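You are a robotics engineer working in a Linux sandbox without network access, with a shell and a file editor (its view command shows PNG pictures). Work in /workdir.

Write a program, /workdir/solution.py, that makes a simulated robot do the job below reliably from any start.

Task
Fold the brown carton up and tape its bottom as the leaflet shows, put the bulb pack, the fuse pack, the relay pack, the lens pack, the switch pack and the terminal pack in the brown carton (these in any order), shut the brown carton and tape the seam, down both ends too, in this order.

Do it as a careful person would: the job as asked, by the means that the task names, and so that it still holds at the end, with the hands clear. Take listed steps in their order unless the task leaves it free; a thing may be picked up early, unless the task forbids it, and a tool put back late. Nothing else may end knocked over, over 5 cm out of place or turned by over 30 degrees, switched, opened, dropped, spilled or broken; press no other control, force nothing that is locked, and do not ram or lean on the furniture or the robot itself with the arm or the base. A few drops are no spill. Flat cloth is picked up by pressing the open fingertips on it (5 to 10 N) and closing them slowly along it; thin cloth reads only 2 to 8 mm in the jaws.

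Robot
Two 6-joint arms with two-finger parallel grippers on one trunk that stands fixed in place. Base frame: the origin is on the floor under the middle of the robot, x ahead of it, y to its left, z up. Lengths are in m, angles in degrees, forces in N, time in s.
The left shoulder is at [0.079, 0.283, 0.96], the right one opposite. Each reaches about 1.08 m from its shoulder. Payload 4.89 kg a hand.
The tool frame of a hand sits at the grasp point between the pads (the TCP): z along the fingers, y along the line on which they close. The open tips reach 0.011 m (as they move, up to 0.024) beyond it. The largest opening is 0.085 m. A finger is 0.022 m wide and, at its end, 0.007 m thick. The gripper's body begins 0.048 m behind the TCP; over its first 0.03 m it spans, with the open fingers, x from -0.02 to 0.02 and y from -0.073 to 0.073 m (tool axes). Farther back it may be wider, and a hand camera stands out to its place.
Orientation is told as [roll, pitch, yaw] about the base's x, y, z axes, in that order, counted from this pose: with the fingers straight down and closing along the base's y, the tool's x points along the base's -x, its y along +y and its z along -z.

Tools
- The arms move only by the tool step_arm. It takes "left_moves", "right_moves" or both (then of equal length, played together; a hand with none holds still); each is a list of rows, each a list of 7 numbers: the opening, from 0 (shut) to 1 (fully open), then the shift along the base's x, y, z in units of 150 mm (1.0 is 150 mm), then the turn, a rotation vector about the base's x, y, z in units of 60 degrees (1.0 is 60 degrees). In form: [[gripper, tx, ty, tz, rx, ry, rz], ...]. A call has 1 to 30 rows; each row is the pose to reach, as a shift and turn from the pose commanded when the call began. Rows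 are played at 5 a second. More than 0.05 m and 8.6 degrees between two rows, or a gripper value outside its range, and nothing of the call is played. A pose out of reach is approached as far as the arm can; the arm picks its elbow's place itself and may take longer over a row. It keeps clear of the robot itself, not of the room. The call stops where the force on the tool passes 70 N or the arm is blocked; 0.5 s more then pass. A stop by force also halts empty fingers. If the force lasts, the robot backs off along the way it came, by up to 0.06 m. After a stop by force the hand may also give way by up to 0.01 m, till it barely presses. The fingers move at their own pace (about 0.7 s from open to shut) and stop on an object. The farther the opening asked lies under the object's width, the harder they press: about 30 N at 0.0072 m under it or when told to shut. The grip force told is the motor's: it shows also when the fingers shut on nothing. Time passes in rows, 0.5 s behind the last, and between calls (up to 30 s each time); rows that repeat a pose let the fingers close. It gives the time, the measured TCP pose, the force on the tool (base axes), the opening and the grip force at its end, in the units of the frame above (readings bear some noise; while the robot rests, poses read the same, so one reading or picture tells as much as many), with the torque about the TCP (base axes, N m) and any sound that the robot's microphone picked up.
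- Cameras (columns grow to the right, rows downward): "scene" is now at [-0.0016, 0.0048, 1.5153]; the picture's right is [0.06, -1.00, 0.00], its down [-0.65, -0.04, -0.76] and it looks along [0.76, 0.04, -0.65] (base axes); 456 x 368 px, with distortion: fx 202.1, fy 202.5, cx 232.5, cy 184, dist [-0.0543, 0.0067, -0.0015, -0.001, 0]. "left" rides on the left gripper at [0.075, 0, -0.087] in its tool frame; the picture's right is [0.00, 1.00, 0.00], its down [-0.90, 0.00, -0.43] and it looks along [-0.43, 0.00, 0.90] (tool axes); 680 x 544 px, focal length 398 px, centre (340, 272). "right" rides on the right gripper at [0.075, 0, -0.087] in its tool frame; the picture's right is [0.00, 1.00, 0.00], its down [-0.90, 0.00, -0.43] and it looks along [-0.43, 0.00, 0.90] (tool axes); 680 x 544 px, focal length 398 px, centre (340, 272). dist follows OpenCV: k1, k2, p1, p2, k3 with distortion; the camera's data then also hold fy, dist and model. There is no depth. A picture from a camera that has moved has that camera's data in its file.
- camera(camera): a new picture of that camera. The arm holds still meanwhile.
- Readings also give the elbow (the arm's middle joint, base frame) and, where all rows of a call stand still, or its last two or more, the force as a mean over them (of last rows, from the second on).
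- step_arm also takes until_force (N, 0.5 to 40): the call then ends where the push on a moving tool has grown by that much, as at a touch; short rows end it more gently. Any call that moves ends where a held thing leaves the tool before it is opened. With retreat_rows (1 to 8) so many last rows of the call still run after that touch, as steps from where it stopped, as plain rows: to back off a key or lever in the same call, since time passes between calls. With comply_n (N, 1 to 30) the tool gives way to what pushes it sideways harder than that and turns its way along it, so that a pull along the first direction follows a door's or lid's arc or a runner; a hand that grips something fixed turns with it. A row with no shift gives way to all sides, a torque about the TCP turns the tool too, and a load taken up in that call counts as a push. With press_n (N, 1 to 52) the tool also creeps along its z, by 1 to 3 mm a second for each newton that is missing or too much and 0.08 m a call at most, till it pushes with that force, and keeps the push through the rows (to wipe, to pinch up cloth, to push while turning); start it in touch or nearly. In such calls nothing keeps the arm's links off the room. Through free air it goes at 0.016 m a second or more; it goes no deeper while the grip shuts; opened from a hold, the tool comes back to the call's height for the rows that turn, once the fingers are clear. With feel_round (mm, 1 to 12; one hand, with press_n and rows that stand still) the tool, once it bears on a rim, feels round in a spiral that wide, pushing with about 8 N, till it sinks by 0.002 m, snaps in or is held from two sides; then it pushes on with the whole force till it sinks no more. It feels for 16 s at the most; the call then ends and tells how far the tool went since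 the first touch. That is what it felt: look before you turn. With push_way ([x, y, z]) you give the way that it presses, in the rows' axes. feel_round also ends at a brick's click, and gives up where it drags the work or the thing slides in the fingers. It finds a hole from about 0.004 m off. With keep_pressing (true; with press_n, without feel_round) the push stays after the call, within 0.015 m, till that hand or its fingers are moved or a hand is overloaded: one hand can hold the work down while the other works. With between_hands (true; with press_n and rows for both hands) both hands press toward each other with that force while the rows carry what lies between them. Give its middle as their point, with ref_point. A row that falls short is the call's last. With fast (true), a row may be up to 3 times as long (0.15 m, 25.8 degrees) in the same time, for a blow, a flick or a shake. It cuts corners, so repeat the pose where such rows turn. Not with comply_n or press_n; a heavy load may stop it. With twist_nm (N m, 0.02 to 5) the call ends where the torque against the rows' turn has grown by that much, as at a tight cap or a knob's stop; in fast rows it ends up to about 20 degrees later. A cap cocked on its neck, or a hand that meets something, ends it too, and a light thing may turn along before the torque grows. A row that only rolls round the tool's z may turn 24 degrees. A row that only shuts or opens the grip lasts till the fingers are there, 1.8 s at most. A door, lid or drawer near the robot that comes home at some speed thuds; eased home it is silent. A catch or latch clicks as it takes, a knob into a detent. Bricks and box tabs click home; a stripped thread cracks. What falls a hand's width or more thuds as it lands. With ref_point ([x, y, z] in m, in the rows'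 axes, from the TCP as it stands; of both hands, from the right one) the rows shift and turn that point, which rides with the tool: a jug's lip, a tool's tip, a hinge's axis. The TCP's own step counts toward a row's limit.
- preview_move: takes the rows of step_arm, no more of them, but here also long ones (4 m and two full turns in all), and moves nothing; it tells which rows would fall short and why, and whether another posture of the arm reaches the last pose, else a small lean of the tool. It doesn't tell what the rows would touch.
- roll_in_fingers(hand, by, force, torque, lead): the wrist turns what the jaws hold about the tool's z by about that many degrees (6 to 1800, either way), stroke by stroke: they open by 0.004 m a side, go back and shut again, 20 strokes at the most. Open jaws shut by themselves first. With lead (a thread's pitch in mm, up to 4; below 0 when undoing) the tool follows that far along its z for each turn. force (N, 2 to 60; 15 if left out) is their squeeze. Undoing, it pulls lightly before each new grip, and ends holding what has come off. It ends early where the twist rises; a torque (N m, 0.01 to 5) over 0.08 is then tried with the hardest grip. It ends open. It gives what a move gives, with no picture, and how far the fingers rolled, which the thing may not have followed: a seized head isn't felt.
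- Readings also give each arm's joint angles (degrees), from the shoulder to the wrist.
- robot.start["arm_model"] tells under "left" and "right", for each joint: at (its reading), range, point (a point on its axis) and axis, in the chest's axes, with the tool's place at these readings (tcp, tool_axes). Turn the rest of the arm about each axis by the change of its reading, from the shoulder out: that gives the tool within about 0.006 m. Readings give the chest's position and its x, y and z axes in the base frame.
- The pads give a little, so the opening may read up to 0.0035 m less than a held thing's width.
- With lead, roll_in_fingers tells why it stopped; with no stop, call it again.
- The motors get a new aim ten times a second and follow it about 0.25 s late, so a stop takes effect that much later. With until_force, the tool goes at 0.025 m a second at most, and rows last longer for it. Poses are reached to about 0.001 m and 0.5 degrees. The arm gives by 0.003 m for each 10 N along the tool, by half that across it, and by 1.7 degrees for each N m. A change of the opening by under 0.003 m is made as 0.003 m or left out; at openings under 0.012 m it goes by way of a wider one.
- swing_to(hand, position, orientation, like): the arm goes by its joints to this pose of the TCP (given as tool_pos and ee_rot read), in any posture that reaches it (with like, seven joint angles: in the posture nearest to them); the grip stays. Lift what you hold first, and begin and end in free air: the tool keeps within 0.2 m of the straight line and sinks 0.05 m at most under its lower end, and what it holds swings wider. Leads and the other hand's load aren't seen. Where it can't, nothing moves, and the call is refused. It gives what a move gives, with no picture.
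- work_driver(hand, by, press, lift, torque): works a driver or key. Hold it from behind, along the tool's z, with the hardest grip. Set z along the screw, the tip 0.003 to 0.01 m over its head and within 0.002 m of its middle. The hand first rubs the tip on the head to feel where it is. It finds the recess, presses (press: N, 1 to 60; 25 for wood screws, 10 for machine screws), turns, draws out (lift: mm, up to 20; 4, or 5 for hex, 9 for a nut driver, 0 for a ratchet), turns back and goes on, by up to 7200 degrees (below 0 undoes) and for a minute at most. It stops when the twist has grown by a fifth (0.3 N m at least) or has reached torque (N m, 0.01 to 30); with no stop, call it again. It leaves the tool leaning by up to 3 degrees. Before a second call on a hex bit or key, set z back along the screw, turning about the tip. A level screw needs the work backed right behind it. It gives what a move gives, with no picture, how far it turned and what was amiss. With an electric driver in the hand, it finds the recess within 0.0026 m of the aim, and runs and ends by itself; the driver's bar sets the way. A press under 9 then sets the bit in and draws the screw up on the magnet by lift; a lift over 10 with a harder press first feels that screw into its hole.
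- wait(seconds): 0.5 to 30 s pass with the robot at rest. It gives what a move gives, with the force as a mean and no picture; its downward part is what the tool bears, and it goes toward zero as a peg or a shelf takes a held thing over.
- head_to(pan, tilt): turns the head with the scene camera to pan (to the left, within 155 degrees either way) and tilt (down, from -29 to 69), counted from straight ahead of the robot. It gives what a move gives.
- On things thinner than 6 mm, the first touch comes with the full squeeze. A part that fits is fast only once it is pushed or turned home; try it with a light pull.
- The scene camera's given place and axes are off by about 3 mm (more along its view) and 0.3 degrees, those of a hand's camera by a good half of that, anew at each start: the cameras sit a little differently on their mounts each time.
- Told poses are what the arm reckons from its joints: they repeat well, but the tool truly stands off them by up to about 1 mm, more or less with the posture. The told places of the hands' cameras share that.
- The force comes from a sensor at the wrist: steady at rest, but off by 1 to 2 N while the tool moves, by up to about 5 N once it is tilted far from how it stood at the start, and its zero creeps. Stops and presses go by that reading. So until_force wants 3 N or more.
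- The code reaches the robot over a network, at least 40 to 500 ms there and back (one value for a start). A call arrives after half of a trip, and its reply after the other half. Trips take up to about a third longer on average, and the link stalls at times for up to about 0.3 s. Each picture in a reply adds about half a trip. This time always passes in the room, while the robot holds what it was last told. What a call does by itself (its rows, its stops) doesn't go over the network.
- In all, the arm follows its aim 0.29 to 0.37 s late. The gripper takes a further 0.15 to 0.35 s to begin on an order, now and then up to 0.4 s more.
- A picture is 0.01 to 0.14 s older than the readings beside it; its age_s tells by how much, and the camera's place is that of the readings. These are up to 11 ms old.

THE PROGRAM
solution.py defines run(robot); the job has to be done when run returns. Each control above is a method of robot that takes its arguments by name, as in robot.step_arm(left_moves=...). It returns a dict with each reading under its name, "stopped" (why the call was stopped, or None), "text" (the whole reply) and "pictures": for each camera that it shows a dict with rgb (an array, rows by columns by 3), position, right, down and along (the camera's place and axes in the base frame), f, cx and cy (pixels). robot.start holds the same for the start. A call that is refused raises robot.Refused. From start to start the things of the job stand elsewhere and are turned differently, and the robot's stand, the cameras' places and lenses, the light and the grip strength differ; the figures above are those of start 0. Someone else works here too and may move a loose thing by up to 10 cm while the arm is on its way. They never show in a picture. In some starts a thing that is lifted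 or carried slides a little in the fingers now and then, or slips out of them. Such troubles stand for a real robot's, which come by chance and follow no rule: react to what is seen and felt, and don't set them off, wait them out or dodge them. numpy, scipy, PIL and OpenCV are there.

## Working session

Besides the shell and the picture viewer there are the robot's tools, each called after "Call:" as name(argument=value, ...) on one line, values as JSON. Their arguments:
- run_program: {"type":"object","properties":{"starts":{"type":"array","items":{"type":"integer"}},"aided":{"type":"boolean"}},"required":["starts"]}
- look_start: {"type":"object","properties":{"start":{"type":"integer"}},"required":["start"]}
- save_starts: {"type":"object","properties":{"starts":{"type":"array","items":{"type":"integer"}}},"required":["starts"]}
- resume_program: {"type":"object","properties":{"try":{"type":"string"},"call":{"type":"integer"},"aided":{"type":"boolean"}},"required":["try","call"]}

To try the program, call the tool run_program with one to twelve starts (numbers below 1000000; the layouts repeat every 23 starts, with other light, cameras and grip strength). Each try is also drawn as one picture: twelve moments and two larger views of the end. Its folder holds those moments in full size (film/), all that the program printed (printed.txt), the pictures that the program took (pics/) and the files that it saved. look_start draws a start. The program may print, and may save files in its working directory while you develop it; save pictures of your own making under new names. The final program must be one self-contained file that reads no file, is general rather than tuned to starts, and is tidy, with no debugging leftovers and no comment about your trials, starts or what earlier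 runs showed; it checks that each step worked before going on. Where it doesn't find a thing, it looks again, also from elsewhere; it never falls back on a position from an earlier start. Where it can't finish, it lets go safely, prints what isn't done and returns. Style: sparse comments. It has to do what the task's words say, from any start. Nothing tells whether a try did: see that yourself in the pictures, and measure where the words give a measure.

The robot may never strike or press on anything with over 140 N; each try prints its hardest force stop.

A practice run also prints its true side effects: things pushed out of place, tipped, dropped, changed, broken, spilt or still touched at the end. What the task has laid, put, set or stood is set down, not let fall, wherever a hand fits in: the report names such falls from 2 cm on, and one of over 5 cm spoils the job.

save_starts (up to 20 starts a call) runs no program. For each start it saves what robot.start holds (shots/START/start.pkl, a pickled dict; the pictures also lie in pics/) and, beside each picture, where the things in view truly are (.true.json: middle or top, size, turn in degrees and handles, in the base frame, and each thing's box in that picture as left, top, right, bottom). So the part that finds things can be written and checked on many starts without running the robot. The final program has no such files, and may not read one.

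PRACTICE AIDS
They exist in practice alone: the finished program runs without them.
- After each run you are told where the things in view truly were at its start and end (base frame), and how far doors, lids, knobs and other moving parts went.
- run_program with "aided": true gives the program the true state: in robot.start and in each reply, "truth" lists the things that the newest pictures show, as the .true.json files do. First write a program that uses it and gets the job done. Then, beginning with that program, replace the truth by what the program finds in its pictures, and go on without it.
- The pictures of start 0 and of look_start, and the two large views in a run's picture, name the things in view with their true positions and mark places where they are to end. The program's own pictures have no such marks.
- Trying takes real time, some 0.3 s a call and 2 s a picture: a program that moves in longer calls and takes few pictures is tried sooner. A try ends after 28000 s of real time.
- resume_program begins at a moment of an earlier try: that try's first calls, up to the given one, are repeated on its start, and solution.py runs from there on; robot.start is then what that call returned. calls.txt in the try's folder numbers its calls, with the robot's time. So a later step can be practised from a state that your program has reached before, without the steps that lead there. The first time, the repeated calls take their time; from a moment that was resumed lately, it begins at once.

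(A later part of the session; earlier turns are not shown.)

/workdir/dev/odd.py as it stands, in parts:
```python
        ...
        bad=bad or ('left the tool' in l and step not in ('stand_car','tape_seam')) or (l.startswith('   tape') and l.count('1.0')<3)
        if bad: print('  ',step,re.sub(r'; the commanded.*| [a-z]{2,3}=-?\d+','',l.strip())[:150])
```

Call:
run_program(starts=[0,1,6,8,12,17])

```text
start 0: the program ran to its end; ended at 526 s after 187 calls; force stops 0; side effects: none; picture: runs/051_start0/film.png
truly, at the start (base frame, m): brown carton middle [0.843, -0.094, 0.722], turned -97.0 degrees; bulb pack middle [0.807, 0.234, 0.742], turned -99.0 degrees; brown carton inside top [0.802, -0.089, 0.798], turned -97.0 degrees; fuse pack middle [0.79, 0.15, 0.742], turned -104.0 degrees; relay pack middle [0.885, 0.219, 0.742], turned -100.0 degrees; lens pack middle [0.869, 0.135, 0.742], turned -97.0 degrees; switch pack middle [0.964, 0.204, 0.742], turned -103.0 degrees; terminal pack middle [0.947, 0.12, 0.742], turned -101.0 degrees; brown carton back bottom flap middle [0.74, -0.232, 0.731], turned to 0.0 degrees (shut 90.0, open 0.0); brown carton right bottom flap middle [0.74, -0.263, 0.724], turned to -0.0 degrees (shut 90.0, open 0.0); brown carton front bottom flap middle [0.758, -0.083, 0.722], turned to 0.0 degrees (shut 90.0, open 0.0); brown carton left bottom flap middle [0.765, -0.054, 0.728], turned to 0.0 degrees (shut 90.0, open 0.0); brown carton back wall middle [0.826, -0.242, 0.731], turned to 178.0 degrees (shut 90.0, open 0.0); green packing tray middle [0.877, 0.177, 0.726], turned -101.0 degrees; brown carton left wall middle [0.847, -0.064, 0.728], turned to 2.0 degrees (shut 90.0, open 0.0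); brown carton back top flap middle [0.911, -0.253, 0.731], turned to 0.0 degrees (shut 90.0, open 0.0)
truly, at the end (base frame, m): brown carton middle [0.419, -0.087, 0.042], turned -131.0 degrees; bulb pack middle [0.807, 0.234, 0.742], turned -99.0 degrees; fuse pack middle [0.79, 0.15, 0.742], turned -104.0 degrees; relay pack middle [0.885, 0.219, 0.742], turned -100.0 degrees; lens pack middle [0.869, 0.135, 0.742], turned -97.0 degrees; switch pack middle [0.964, 0.204, 0.742], turned -103.0 degrees; terminal pack middle [0.947, 0.12, 0.742], turned -101.0 degrees; red tape gun middle [0.929, -0.303, 0.769], turned 114.0 degrees
truly, parts that move: brown carton back bottom flap turns from 90 (shut) to 0 (open) degrees: 0 at the start, -19.5 to 90.3 on the way, 52.8 at the end; brown carton right bottom flap turns from 90 (shut) to 0 (open) degrees: -0 at the start, -1.1 to 93.3 on the way, 88.3 at the end; brown carton front bottom flap turns from 90 (shut) to 0 (open) degrees: 0 at the start, 0 to 90.3 on the way, 52.6 at the end; brown carton left bottom flap turns from 90 (shut) to 0 (open) degrees: 0 at the start, -0.3 to 93.1 on the way, 88.3 at the end; brown carton back wall turns from 90 (shut) to 0 (open) degrees: 178 at the start, 45 to 178 on the way, 91.6 at the end; brown carton left wall turns from 90 (shut) to 0 (open) degrees: 2 at the start, 2 to 135 on the way, 88.3 at the end; brown carton back top flap turns from 90 (shut) to 0 (open) degrees: 0 at the start, 0 to 3.3 on the way, 1.3 at the end; brown carton front top flap turns from 90 (shut) to 0 (open) degrees: 0 at the start, 0 to 6.1 on the way, 0.5 at the end
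drop 20 solution.py:617: RuntimeWarning: Mean of empty slice.
  likely = (warm[rim] > 0.22).mean() > 0.2 and (warm[plate] < 0.2).mean() > 0.4
  ret = ret.dtype.type(ret / rcount)
back after 51; FAILED #187 Slipped('a thing has slipped out of the right hand') ['let_go:2046', 'play:844', 'check_loads:1634', 'check_loads:858']

start 1: the program ran to its end; ended at 577 s after 227 calls; force stops 0; side effects: none; picture: runs/051_start1/film.png
truly, at the start (base frame, m): brown carton middle [0.765, -0.181, 0.722], turned -111.0 degrees; bulb pack middle [0.681, 0.128, 0.742], turned -82.0 degrees; brown carton inside top [0.726, -0.166, 0.798], turned -111.0 degrees; fuse pack middle [0.691, 0.042, 0.742], turned -87.0 degrees; relay pack middle [0.761, 0.136, 0.742], turned -83.0 degrees; lens pack middle [0.77, 0.051, 0.742], turned -80.0 degrees; switch pack middle [0.84, 0.145, 0.742], turned -86.0 degrees; terminal pack middle [0.85, 0.06, 0.742], turned -84.0 degrees; brown carton back wall middle [0.712, -0.321, 0.731], turned to 178.0 degrees (shut 90.0, open 0.0); brown carton back bottom flap middle [0.632, -0.291, 0.731], turned to 0.0 degrees (shut 90.0, open 0.0); brown carton back top flap middle [0.793, -0.352, 0.731], turned to 0.0 degrees (shut 90.0, open 0.0); brown carton front bottom flap middle [0.685, -0.151, 0.722], turned to 0.0 degrees (shut 90.0, open 0.0); brown carton left wall middle [0.776, -0.153, 0.728], turned to 2.0 degrees (shut 90.0, open 0.0); brown carton left bottom flap middle [0.699, -0.124, 0.728], turned to 0.0 degrees (shut 90.0, open 0.0); brown carton front top flap middle [0.846, -0.212, 0.722], turned to 0.0 degrees (shut 90.0, open 0.0); brown carton left top flap middle [0.853, -0.182, 0.728], turned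 to 0.0 degrees (shut 90.0, open 0.0)
truly, at the end (base frame, m): brown carton middle [0.614, -0.214, 0.844], turned -48.0 degrees; bulb pack middle [0.681, 0.128, 0.742], turned -82.0 degrees; brown carton inside top [0.671, -0.162, 0.886], turned -48.0 degrees; fuse pack middle [0.691, 0.042, 0.742], turned -87.0 degrees; relay pack middle [0.761, 0.136, 0.742], turned -83.0 degrees; lens pack middle [0.77, 0.051, 0.742], turned -80.0 degrees; switch pack middle [0.84, 0.145, 0.742], turned -86.0 degrees; terminal pack middle [0.85, 0.06, 0.742], turned -84.0 degrees; brown carton right top flap middle [0.743, -0.241, 0.762], turned to 1.0 degrees (shut 90.0, open 0.0); brown carton right bottom flap middle [0.718, -0.213, 0.89], turned to 87.6 degrees (shut 90.0, open 0.0); brown carton front bottom flap middle [0.636, -0.194, 0.915], turned to 52.3 degrees (shut 90.0, open 0.0); brown carton front top flap middle [0.615, -0.213, 0.758], turned to 1.3 degrees (shut 90.0, open 0.0); red tape gun middle [1.031, -0.483, 0.749], turned 111.0 degrees; brown carton back bottom flap middle [0.706, -0.132, 0.915], turned to 52.4 degrees (shut 90.0, open 0.0); teal bike shorts middle [0.951, -0.811, 0.753], its own corners (two of the hem, then the upper outer ends) [[0.903, -0.801, 0.721], [0.909, -0.919, 0.721], [1.018, -0.933, 0.724], [1.044, -0.784, 0.723]], the middle of its top edge [0.972, -0.888, 0.721], 19% lying open; brown carton back wall middle [0.729, -0.112, 0.844], turned to 90.7 degrees (shut 90.0, open 0.0)
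truly, parts that move: brown carton back wall turns from 90 (shut) to 0 (open) degrees: 178 at the start, 45 to 178 on the way, 90.7 at the end; brown carton back bottom flap turns from 90 (shut) to 0 (open) degrees: 0 at the start, -18 to 90.3 on the way, 52.4 at the end; brown carton back top flap turns from 90 (shut) to 0 (open) degrees: 0 at the start, 0 to 4.4 on the way, 1.3 at the end; brown carton front bottom flap turns from 90 (shut) to 0 (open) degrees: 0 at the start, 0 to 90.3 on the way, 52.3 at the end; brown carton left wall turns from 90 (shut) to 0 (open) degrees: 2 at the start, 2 to 135 on the way, 89.3 at the end; brown carton left bottom flap turns from 90 (shut) to 0 (open) degrees: 0 at the start, 0 to 93.1 on the way, 87.6 at the end; brown carton front top flap turns from 90 (shut) to 0 (open) degrees: 0 at the start, 0 to 4.3 on the way, 1.3 at the end; brown carton left top flap turns from 90 (shut) to 0 (open) degrees: 0 at the start, -0.3 to 0 on the way, -0.3 at the end
drop 19 FAILED #227 Failed('the tape gun does not get back to its place') ['restore_gun:1684']

start 6: the program ran to its end; ended at 890 s after 302 calls; force stops 0; side effects: none; picture: runs/051_start6/film.png
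truly, at the start (base frame, m): brown carton middle [0.851, -0.299, 0.722], turned -97.0 degrees; bulb pack middle [0.969, 0.008, 0.742], turned 119.0 degrees; brown carton inside top [0.809, -0.294, 0.798], turned -97.0 degrees; fuse pack middle [0.931, 0.084, 0.742], turned 114.0 degrees; relay pack middle [0.898, -0.028, 0.742], turned 118.0 degrees; lens pack middle [0.859, 0.048, 0.742], turned 121.0 degrees; switch pack middle [0.827, -0.064, 0.742], turned 115.0 degrees; terminal pack middle [0.788, 0.012, 0.742], turned 117.0 degrees; brown carton back bottom flap middle [0.748, -0.437, 0.731], turned to 0.0 degrees (shut 90.0, open 0.0); brown carton front bottom flap middle [0.765, -0.289, 0.722], turned to 0.0 degrees (shut 90.0, open 0.0); brown carton left bottom flap middle [0.773, -0.259, 0.728], turned to 0.0 degrees (shut 90.0, open 0.0); brown carton back wall middle [0.833, -0.448, 0.731], turned to 178.0 degrees (shut 90.0, open 0.0); green packing tray middle [0.879, 0.01, 0.726], turned 117.0 degrees; brown carton left wall middle [0.854, -0.269, 0.728], turned to 2.0 degrees (shut 90.0, open 0.0)
truly, at the end (base frame, m): brown carton middle [0.661, -0.241, 0.844], turned -37.0 degrees; bulb pack middle [0.969, 0.008, 0.742], turned 119.0 degrees; brown carton inside top [0.707, -0.18, 0.886], turned -37.0 degrees; fuse pack middle [0.931, 0.084, 0.742], turned 114.0 degrees; relay pack middle [0.898, -0.028, 0.742], turned 118.0 degrees; lens pack middle [0.859, 0.048, 0.742], turned 121.0 degrees; switch pack middle [0.827, -0.064, 0.742], turned 115.0 degrees; terminal pack middle [0.788, 0.012, 0.742], turned 117.0 degrees; red tape gun middle [0.874, -0.634, 0.749], turned 17.0 degrees; teal bike shorts middle [1.051, -0.911, 0.753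], its own corners (two of the hem, then the upper outer ends) [[1.003, -0.901, 0.721], [1.009, -1.019, 0.721], [1.118, -1.033, 0.724], [1.144, -0.884, 0.723]], the middle of its top edge [1.072, -0.988, 0.721], 19% lying open
truly, parts that move: brown carton back bottom flap turns from 90 (shut) to 0 (open) degrees: 0 at the start, -12.6 to 90.3 on the way, 52.3 at the end; brown carton front bottom flap turns from 90 (shut) to 0 (open) degrees: 0 at the start, -0.4 to 90.3 on the way, 52.1 at the end; brown carton left bottom flap turns from 90 (shut) to 0 (open) degrees: 0 at the start, 0 to 90 on the way, 87.5 at the end; brown carton back wall turns from 90 (shut) to 0 (open) degrees: 178 at the start, 45 to 178 on the way, 90.6 at the end; brown carton left wall turns from 90 (shut) to 0 (open) degrees: 2 at the start, 2 to 135 on the way, 89.4 at the end; brown carton back top flap turns from 90 (shut) to 0 (open) degrees: 0 at the start, 0 to 3.5 on the way, 1 at the end; brown carton front top flap turns from 90 (shut) to 0 (open) degrees: 0 at the start, 0 to 5.7 on the way, 0.5 at the end; brown carton left top flap turns from 90 (shut) to 0 (open) degrees: 0 at the start, -0.4 to 0 on the way, -0.3 at the end
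drop 20 back after 56; drop 17 back after 54; drop 19 back after 44; OK

start 8: the program ran to its end; ended at 300 s after 118 calls; force stops 0; side effects: none; picture: runs/051_start8/film.png
truly, at the start (base frame, m): brown carton middle [0.812, -0.126, 0.722], turned -96.0 degrees; bulb pack middle [0.717, 0.058, 0.742], turned 9.0 degrees; brown carton inside top [0.77, -0.121, 0.798], turned -96.0 degrees; fuse pack middle [0.802, 0.069, 0.742], turned 4.0 degrees; relay pack middle [0.707, 0.138, 0.742], turned 8.0 degrees; lens pack middle [0.793, 0.148, 0.742], turned 11.0 degrees; switch pack middle [0.698, 0.217, 0.742], turned 5.0 degrees; terminal pack middle [0.783, 0.227, 0.742], turned 7.0 degrees; brown carton back bottom flap middle [0.71, -0.266, 0.731], turned to 0.0 degrees (shut 90.0, open 0.0); brown carton right bottom flap middle [0.711, -0.296, 0.724], turned to -0.0 degrees (shut 90.0, open 0.0); brown carton front bottom flap middle [0.726, -0.117, 0.722], turned to 0.0 degrees (shut 90.0, open 0.0); brown carton left bottom flap middle [0.733, -0.087, 0.728], turned to 0.0 degrees (shut 90.0, open 0.0); brown carton back wall middle [0.796, -0.275, 0.731], turned to 178.0 degrees (shut 90.0, open 0.0); brown carton left wall middle [0.815, -0.096, 0.728], turned to 2.0 degrees (shut 90.0, open 0.0); green packing tray middle [0.75, 0.143, 0.726], turned 7.0 degrees; brown carton back top flap middle [0.882, -0.284, 0.731], turned to 0.0 degrees (shut 90.0, open 0.0)
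truly, at the end (base frame, m): brown carton middle [0.671, -0.204, 0.844], turned -43.0 degrees; bulb pack middle [0.717, 0.058, 0.742], turned 9.0 degrees; brown carton inside top [0.723, -0.149, 0.886], turned -43.0 degrees; fuse pack middle [0.802, 0.069, 0.742], turned 4.0 degrees; relay pack middle [0.707, 0.138, 0.742], turned 8.0 degrees; lens pack middle [0.793, 0.148, 0.742], turned 11.0 degrees; switch pack middle [0.698, 0.217, 0.742], turned 5.0 degrees; terminal pack middle [0.783, 0.227, 0.742], turned 7.0 degrees
truly, parts that move: brown carton back bottom flap turns from 90 (shut) to 0 (open) degrees: 0 at the start, -19.8 to 90.3 on the way, 52.5 at the end; brown carton right bottom flap turns from 90 (shut) to 0 (open) degrees: -0 at the start, -1.2 to 90.9 on the way, 87.9 at the end; brown carton front bottom flap turns from 90 (shut) to 0 (open) degrees: 0 at the start, -0.2 to 90.3 on the way, 52.5 at the end; brown carton left bottom flap turns from 90 (shut) to 0 (open) degrees: 0 at the start, 0 to 91.8 on the way, 87.9 at the end; brown carton back wall turns from 90 (shut) to 0 (open) degrees: 178 at the start, 45 to 178 on the way, 91.1 at the end; brown carton left wall turns from 90 (shut) to 0 (open) degrees: 2 at the start, 2 to 135 on the way, 88.9 at the end; brown carton back top flap turns from 90 (shut) to 0 (open) degrees: 0 at the start, 0 to 3.9 on the way, 1.4 at the end; brown carton left top flap turns from 90 (shut) to 0 (open) degrees: 0 at the start, -0.1 to 0 on the way, -0.1 at the end
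drop 20 solution.py:617: RuntimeWarning: Mean of empty slice.
  likely = (warm[rim] > 0.22).mean() > 0.2 and (warm[plate] < 0.2).mean() > 0.4
  ret = ret.dtype.type(ret / rcount)
FAILED #118 Failed('the tape gun was not found') ['restore_gun:1673', 'see_gun:1591']

start 12: the program ran to its end; ended at 615 s after 220 calls; force stops 0; side effects: none; picture: runs/051_start12/film.png
truly, at the start (base frame, m): brown carton middle [0.713, -0.254, 0.722], turned -86.0 degrees; bulb pack middle [0.822, -0.02, 0.742], turned 43.0 degrees; brown carton inside top [0.672, -0.257, 0.798], turned -86.0 degrees; fuse pack middle [0.887, 0.036, 0.742], turned 38.0 degrees; relay pack middle [0.77, 0.04, 0.742], turned 42.0 degrees; lens pack middle [0.835, 0.096, 0.742], turned 45.0 degrees; switch pack middle [0.717, 0.1, 0.742], turned 39.0 degrees; terminal pack middle [0.782, 0.157, 0.742], turned 41.0 degrees; brown carton back bottom flap middle [0.639, -0.41, 0.731], turned to 0.0 degrees (shut 90.0, open 0.0); brown carton front bottom flap middle [0.627, -0.261, 0.722], turned to 0.0 degrees (shut 90.0, open 0.0); brown carton left bottom flap middle [0.629, -0.23, 0.728], turned to 0.0 degrees (shut 90.0, open 0.0); brown carton back wall middle [0.725, -0.404, 0.731], turned to 178.0 degrees (shut 90.0, open 0.0); brown carton left wall middle [0.711, -0.224, 0.728], turned to 2.0 degrees (shut 90.0, open 0.0); brown carton back top flap middle [0.811, -0.397, 0.731], turned to 0.0 degrees (shut 90.0, open 0.0); brown carton front top flap middle [0.8, -0.248, 0.722], turned to 0.0 degrees (shut 90.0, open 0.0); brown carton left top flap middle [0.793, -0.218, 0.728], turned to 0.0 degrees (shut 90.0, open 0.0)
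truly, at the end (base frame, m): brown carton middle [0.609, -0.173, 0.844], turned -45.0 degrees; bulb pack middle [0.822, -0.02, 0.742], turned 43.0 degrees; brown carton inside top [0.663, -0.119, 0.886], turned -45.0 degrees; fuse pack middle [0.887, 0.036, 0.742], turned 38.0 degrees; relay pack middle [0.77, 0.04, 0.742], turned 42.0 degrees; lens pack middle [0.835, 0.096, 0.742], turned 45.0 degrees; switch pack middle [0.717, 0.1, 0.742], turned 39.0 degrees; terminal pack middle [0.782, 0.157, 0.742], turned 41.0 degrees; brown carton right top flap middle [0.74, -0.196, 0.762], turned to -0.0 degrees (shut 90.0, open 0.0); red tape gun middle [0.985, -0.443, 0.749], turned 111.0 degrees; brown carton right bottom flap middle [0.713, -0.169, 0.889], turned to 88.2 degrees (shut 90.0, open 0.0); brown carton front bottom flap middle [0.63, -0.151, 0.915], turned to 52.5 degrees (shut 90.0, open 0.0); brown carton front top flap middle [0.609, -0.172, 0.758], turned to 1.3 degrees (shut 90.0, open 0.0); brown carton back bottom flap middle [0.699, -0.089, 0.915], turned to 52.7 degrees (shut 90.0, open 0.0); brown carton left bottom flap middle [0.616, -0.072, 0.889], turned to 88.2 degrees (shut 90.0, open 0.0); brown carton back wall middle [0.721, -0.068, 0.844], turned to 91.5 degrees (shut 90.0, open 0.0)
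truly, parts that move: brown carton back bottom flap turns from 90 (shut) to 0 (open) degrees: 0 at the start, -17.5 to 90.3 on the way, 52.7 at the end; brown carton front bottom flap turns from 90 (shut) to 0 (open) degrees: 0 at the start, -0.5 to 90.3 on the way, 52.5 at the end; brown carton left bottom flap turns from 90 (shut) to 0 (open) degrees: 0 at the start, 0 to 90.5 on the way, 88.2 at the end; brown carton back wall turns from 90 (shut) to 0 (open) degrees: 178 at the start, 45 to 178 on the way, 91.5 at the end; brown carton left wall turns from 90 (shut) to 0 (open) degrees: 2 at the start, 2 to 135 on the way, 88.5 at the end; brown carton back top flap turns from 90 (shut) to 0 (open) degrees: 0 at the start, 0 to 4.4 on the way, 1.3 at the end; brown carton front top flap turns from 90 (shut) to 0 (open) degrees: 0 at the start, 0 to 5.5 on the way, 1.3 at the end; brown carton left top flap turns from 90 (shut) to 0 (open) degrees: 0 at the start, -0.3 to 0 on the way, -0.3 at the end
drop 20 FAILED #220 Failed('the tape gun does not get back to its place') ['restore_gun:1684']

start 17: the program ran to its end; ended at 529 s after 212 calls; force stops 1, the hardest at 70 N; side effects: none; picture: runs/051_start17/film.png
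truly, at the start (base frame, m): bulb pack middle [0.812, 0.025, 0.742], turned -33.0 degrees; brown carton inside top [0.813, -0.215, 0.798], turned -90.0 degrees; fuse pack middle [0.882, -0.025, 0.742], turned -38.0 degrees; relay pack middle [0.858, 0.09, 0.742], turned -34.0 degrees; lens pack middle [0.928, 0.04, 0.742], turned -31.0 degrees; switch pack middle [0.904, 0.155, 0.742], turned -37.0 degrees; terminal pack middle [0.974, 0.105, 0.742], turned -35.0 degrees; brown carton back bottom flap middle [0.769, -0.365, 0.731], turned to 0.0 degrees (shut 90.0, open 0.0); brown carton front bottom flap middle [0.769, -0.215, 0.722], turned to 0.0 degrees (shut 90.0, open 0.0); brown carton left bottom flap middle [0.773, -0.185, 0.728], turned to 0.0 degrees (shut 90.0, open 0.0); brown carton back wall middle [0.855, -0.365, 0.731], turned to 178.0 degrees (shut 90.0, open 0.0); brown carton left wall middle [0.855, -0.185, 0.728], turned to 2.0 degrees (shut 90.0, open 0.0); brown carton back top flap middle [0.942, -0.365, 0.731], turned to 0.0 degrees (shut 90.0, open 0.0); brown carton front top flap middle [0.942, -0.215, 0.722], turned to 0.0 degrees (shut 90.0, open 0.0); brown carton left top flap middle [0.938, -0.185, 0.728], turned to 0.0 degrees (shut 90.0, open 0.0); green packing tray middle [0.893, 0.065, 0.726], turned -35.0 degrees
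truly, at the end (base frame, m): brown carton middle [0.711, -0.207, 0.844], turned -46.0 degrees; bulb pack middle [0.812, 0.025, 0.742], turned -33.0 degrees; brown carton inside top [0.766, -0.154, 0.886], turned -46.0 degrees; fuse pack middle [0.882, -0.025, 0.742], turned -38.0 degrees; relay pack middle [0.858, 0.09, 0.742], turned -34.0 degrees; lens pack middle [0.928, 0.04, 0.742], turned -31.0 degrees; switch pack middle [0.904, 0.155, 0.742], turned -37.0 degrees; terminal pack middle [0.974, 0.105, 0.742], turned -35.0 degrees; red tape gun middle [0.88, -0.589, 0.749], turned 10.0 degrees; teal bike shorts middle [1.051, -0.861, 0.753], its own corners (two of the hem, then the upper outer ends) [[1.003, -0.851, 0.721], [1.009, -0.969, 0.721], [1.118, -0.983, 0.724], [1.144, -0.834, 0.723]], the middle of its top edge [1.072, -0.938, 0.721], 19% lying open; brown carton right wall middle [0.842, -0.231, 0.844], turned to 89.1 degrees (shut 90.0, open 0.0); brown carton right bottom flap middle [0.815, -0.203, 0.89], turned to 87.8 degrees (shut 90.0, open 0.0)
truly, parts that move: brown carton back bottom flap turns from 90 (shut) to 0 (open) degrees: 0 at the start, -17.4 to 90.3 on the way, 52.6 at the end; brown carton front bottom flap turns from 90 (shut) to 0 (open) degrees: 0 at the start, 0 to 90.3 on the way, 52.5 at the end; brown carton left bottom flap turns from 90 (shut) to 0 (open) degrees: 0 at the start, -0.1 to 92.7 on the way, 87.8 at the end; brown carton back wall turns from 90 (shut) to 0 (open) degrees: 178 at the start, 45 to 178 on the way, 90.9 at the end; brown carton left wall turns from 90 (shut) to 0 (open) degrees: 2 at the start, 2 to 135 on the way, 89.1 at the end; brown carton back top flap turns from 90 (shut) to 0 (open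) degrees: 0 at the start, 0 to 4.1 on the way, 1.3 at the end; brown carton front top flap turns from 90 (shut) to 0 (open) degrees: 0 at the start, 0 to 5.4 on the way, 1.3 at the end; brown carton left top flap turns from 90 (shut) to 0 (open) degrees: 0 at the start, 0 to 0 on the way, -0 at the end
drop 20 FAILED #212 Failed('the tape gun does not get back to its place') ['restore_gun:1684']
```

```bash
cd /workdir && for s in 0 17 1; do echo "-- $s"; sed -n '/let_go/,$p' runs/051_start$s/log.txt | sed 's/ inv(.*//; s/; the commanded.*//' | cut -c1-110 | head -34; done
```

```text
-- 0
== #113 t296 let_go
   #120 see
   #120 see
== #120 t315 restore_gun
   #124 gun None 0.09 None
   #127 gun None 0.09 (0.8480 -0.4730 0.0)
   #130 gun ('(1.1196 -0.5636 169.6)', -1) 0.08 (0.8480 -0.4730 0.0)
   slide 1 None [0.27  0.148]
   slide 0.7 None [0.27  0.148]
   slide 0.4 None [0.27  0.148]
== #130 t341 rake_gun
   rake [ 0.9976 -0.5138  0.778 ] [ 0.798  -0.4796  0.778 ]
   #132 stopped in row 10 (right hand): the force on the tool changed by as much as was asked
   #138 gun ('(0.9422 -0.5405 171.8)', -1) 0.83 None
   slide 1 (0, 0) [0.192 0.119]
== #138 t361 handle_gun
   #149 gun ('(0.6578 -0.7017 50.3)', -1) 0.88 None
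== #149 t412 handle_gun
   #161 gun ('(0.6528 -0.7000 51.7)', 1) 0.88 None
   slide 1 (0, 0) [0.251 0.142]
== #161 t457 handle_gun
   #171 gun ('(0.7904 -0.4382 0.7)', 1) 0.9 None
== #171 t490 take_gun
   #174 gun ('(0.7904 -0.4382 0.7)', 1) 0.89 None
== #186 t524 let_go
   #187 heard: thud
   #187 failed l F[-0.4, -0.6, -0.9] w0.0832 r F[-2.6, 0.0, -3.7] w0.0336
== #187 t526 end
-- 17
== #114 t293 let_go
   #121 see
   #121 see
== #121 t309 restore_gun
   #125 gun None 0.17 None
   #128 gun ('(1.1488 -0.4632 120.5)', 1) 0.19 None
   slide 1 None [0.136 0.136]
   slide 0.7 None [0.136 0.136]
   slide 0.4 None [0.136 0.136]
== #128 t328 rake_gun
   rake [ 1.0601 -0.3657  0.778 ] [ 0.796  -0.5243  0.778 ]
   #130 stopped in row 10 (right hand): the force on the tool changed by as much as was asked
   #137 gun None 0.1 None
   #140 gun None 0.1 None
   #143 gun ('(1.1502 -0.4640 120.7)', 1) 0.08 (0.8980 -0.3790 0.0)
   slide 1 None [0.138 0.138]
   slide 0.7 None [0.138 0.138]
   slide 0.4 None [0.138 0.138]
== #143 t360 rake_gun
   rake [ 1.0611 -0.3668  0.778 ] [ 0.796  -0.5243  0.778 ]
   #145 stopped in row 10 (right hand): the force on the tool changed by as much as was asked
   #152 gun None 0.1 None
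   #155 gun None 0.1 None
   #158 gun ('(1.1486 -0.4653 122.3)', 1) 0.08 (0.8990 -0.3810 0.0)
   slide 1 None [0.135 0.135]
   slide 0.7 None [0.135 0.135]
   slide 0.4 None [0.135 0.135]
== #158 t393 rake_gun
   rake [ 1.0568 -0.3707  0.778 ] [ 0.796  -0.5243  0.778 ]
   #160 stopped in row 10 (right hand): the force on the tool changed by as much as was asked
   #167 gun None 0.1 None
   #170 gun None 0.11 None
   #173 gun ('(1.1477 -0.4667 121.8)', 1) 0.08 (0.8980 -0.3820 0.0)
   slide 1 None [0.136 0.136]
-- 1
== #98 t261 let_go
   #105 see
   #105 see
== #105 t279 restore_gun
   #109 gun None 0.09 None
   #112 gun None 0.1 None
   #115 gun None 0.09 None
   #118 gun None 0.12 None
== #118 t306 rake_gun
   rake [ 0.979 -0.471  0.778] [ 0.7    -0.5317  0.778 ]
   #120 stopped in row 10 (right hand): the force on the tool changed by as much as was asked
   #126 gun None 0.32 None
   #129 gun None 0.39 None
   #132 gun ('(1.0883 -0.5585 114.0)', 1) 0.0 (0.8297 -0.4432 0.0)
   slide 1 None [0.225 0.215]
   slide 0.7 None [0.225 0.215]
   slide 0.4 None [0.225 0.215]
== #132 t344 rake_gun
   rake [ 1.0111 -0.4517  0.778 ] [ 0.7    -0.5317  0.778 ]
   #134 stopped in row 10 (right hand): the force on the tool changed by as much as was asked
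   #141 gun None 0.08 None
   #144 gun None 0.08 None
   #147 gun ('(1.0881 -0.5541 113.6)', 1) 0.08 (0.8520 -0.4670 0.0)
   slide 1 None [0.223 0.215]
   slide 0.7 None [0.223 0.215]
   slide 0.4 None [0.223 0.215]
== #147 t380 rake_gun
   rake [ 1.0117 -0.4467  0.778 ] [ 0.7    -0.5317  0.778 ]
   #149 stopped in row 10 (right hand): the force on the tool changed by as much as was asked
   #156 gun None 0.07 None
   #159 gun None 0.08 None
   #162 gun ('(1.0853 -0.5547 112.8)', 1) 0.07 (0.8460 -0.4700 0.0)
   slide 1 None [0.222 0.215]
   slide 0.7 None [0.222 0.215]
```

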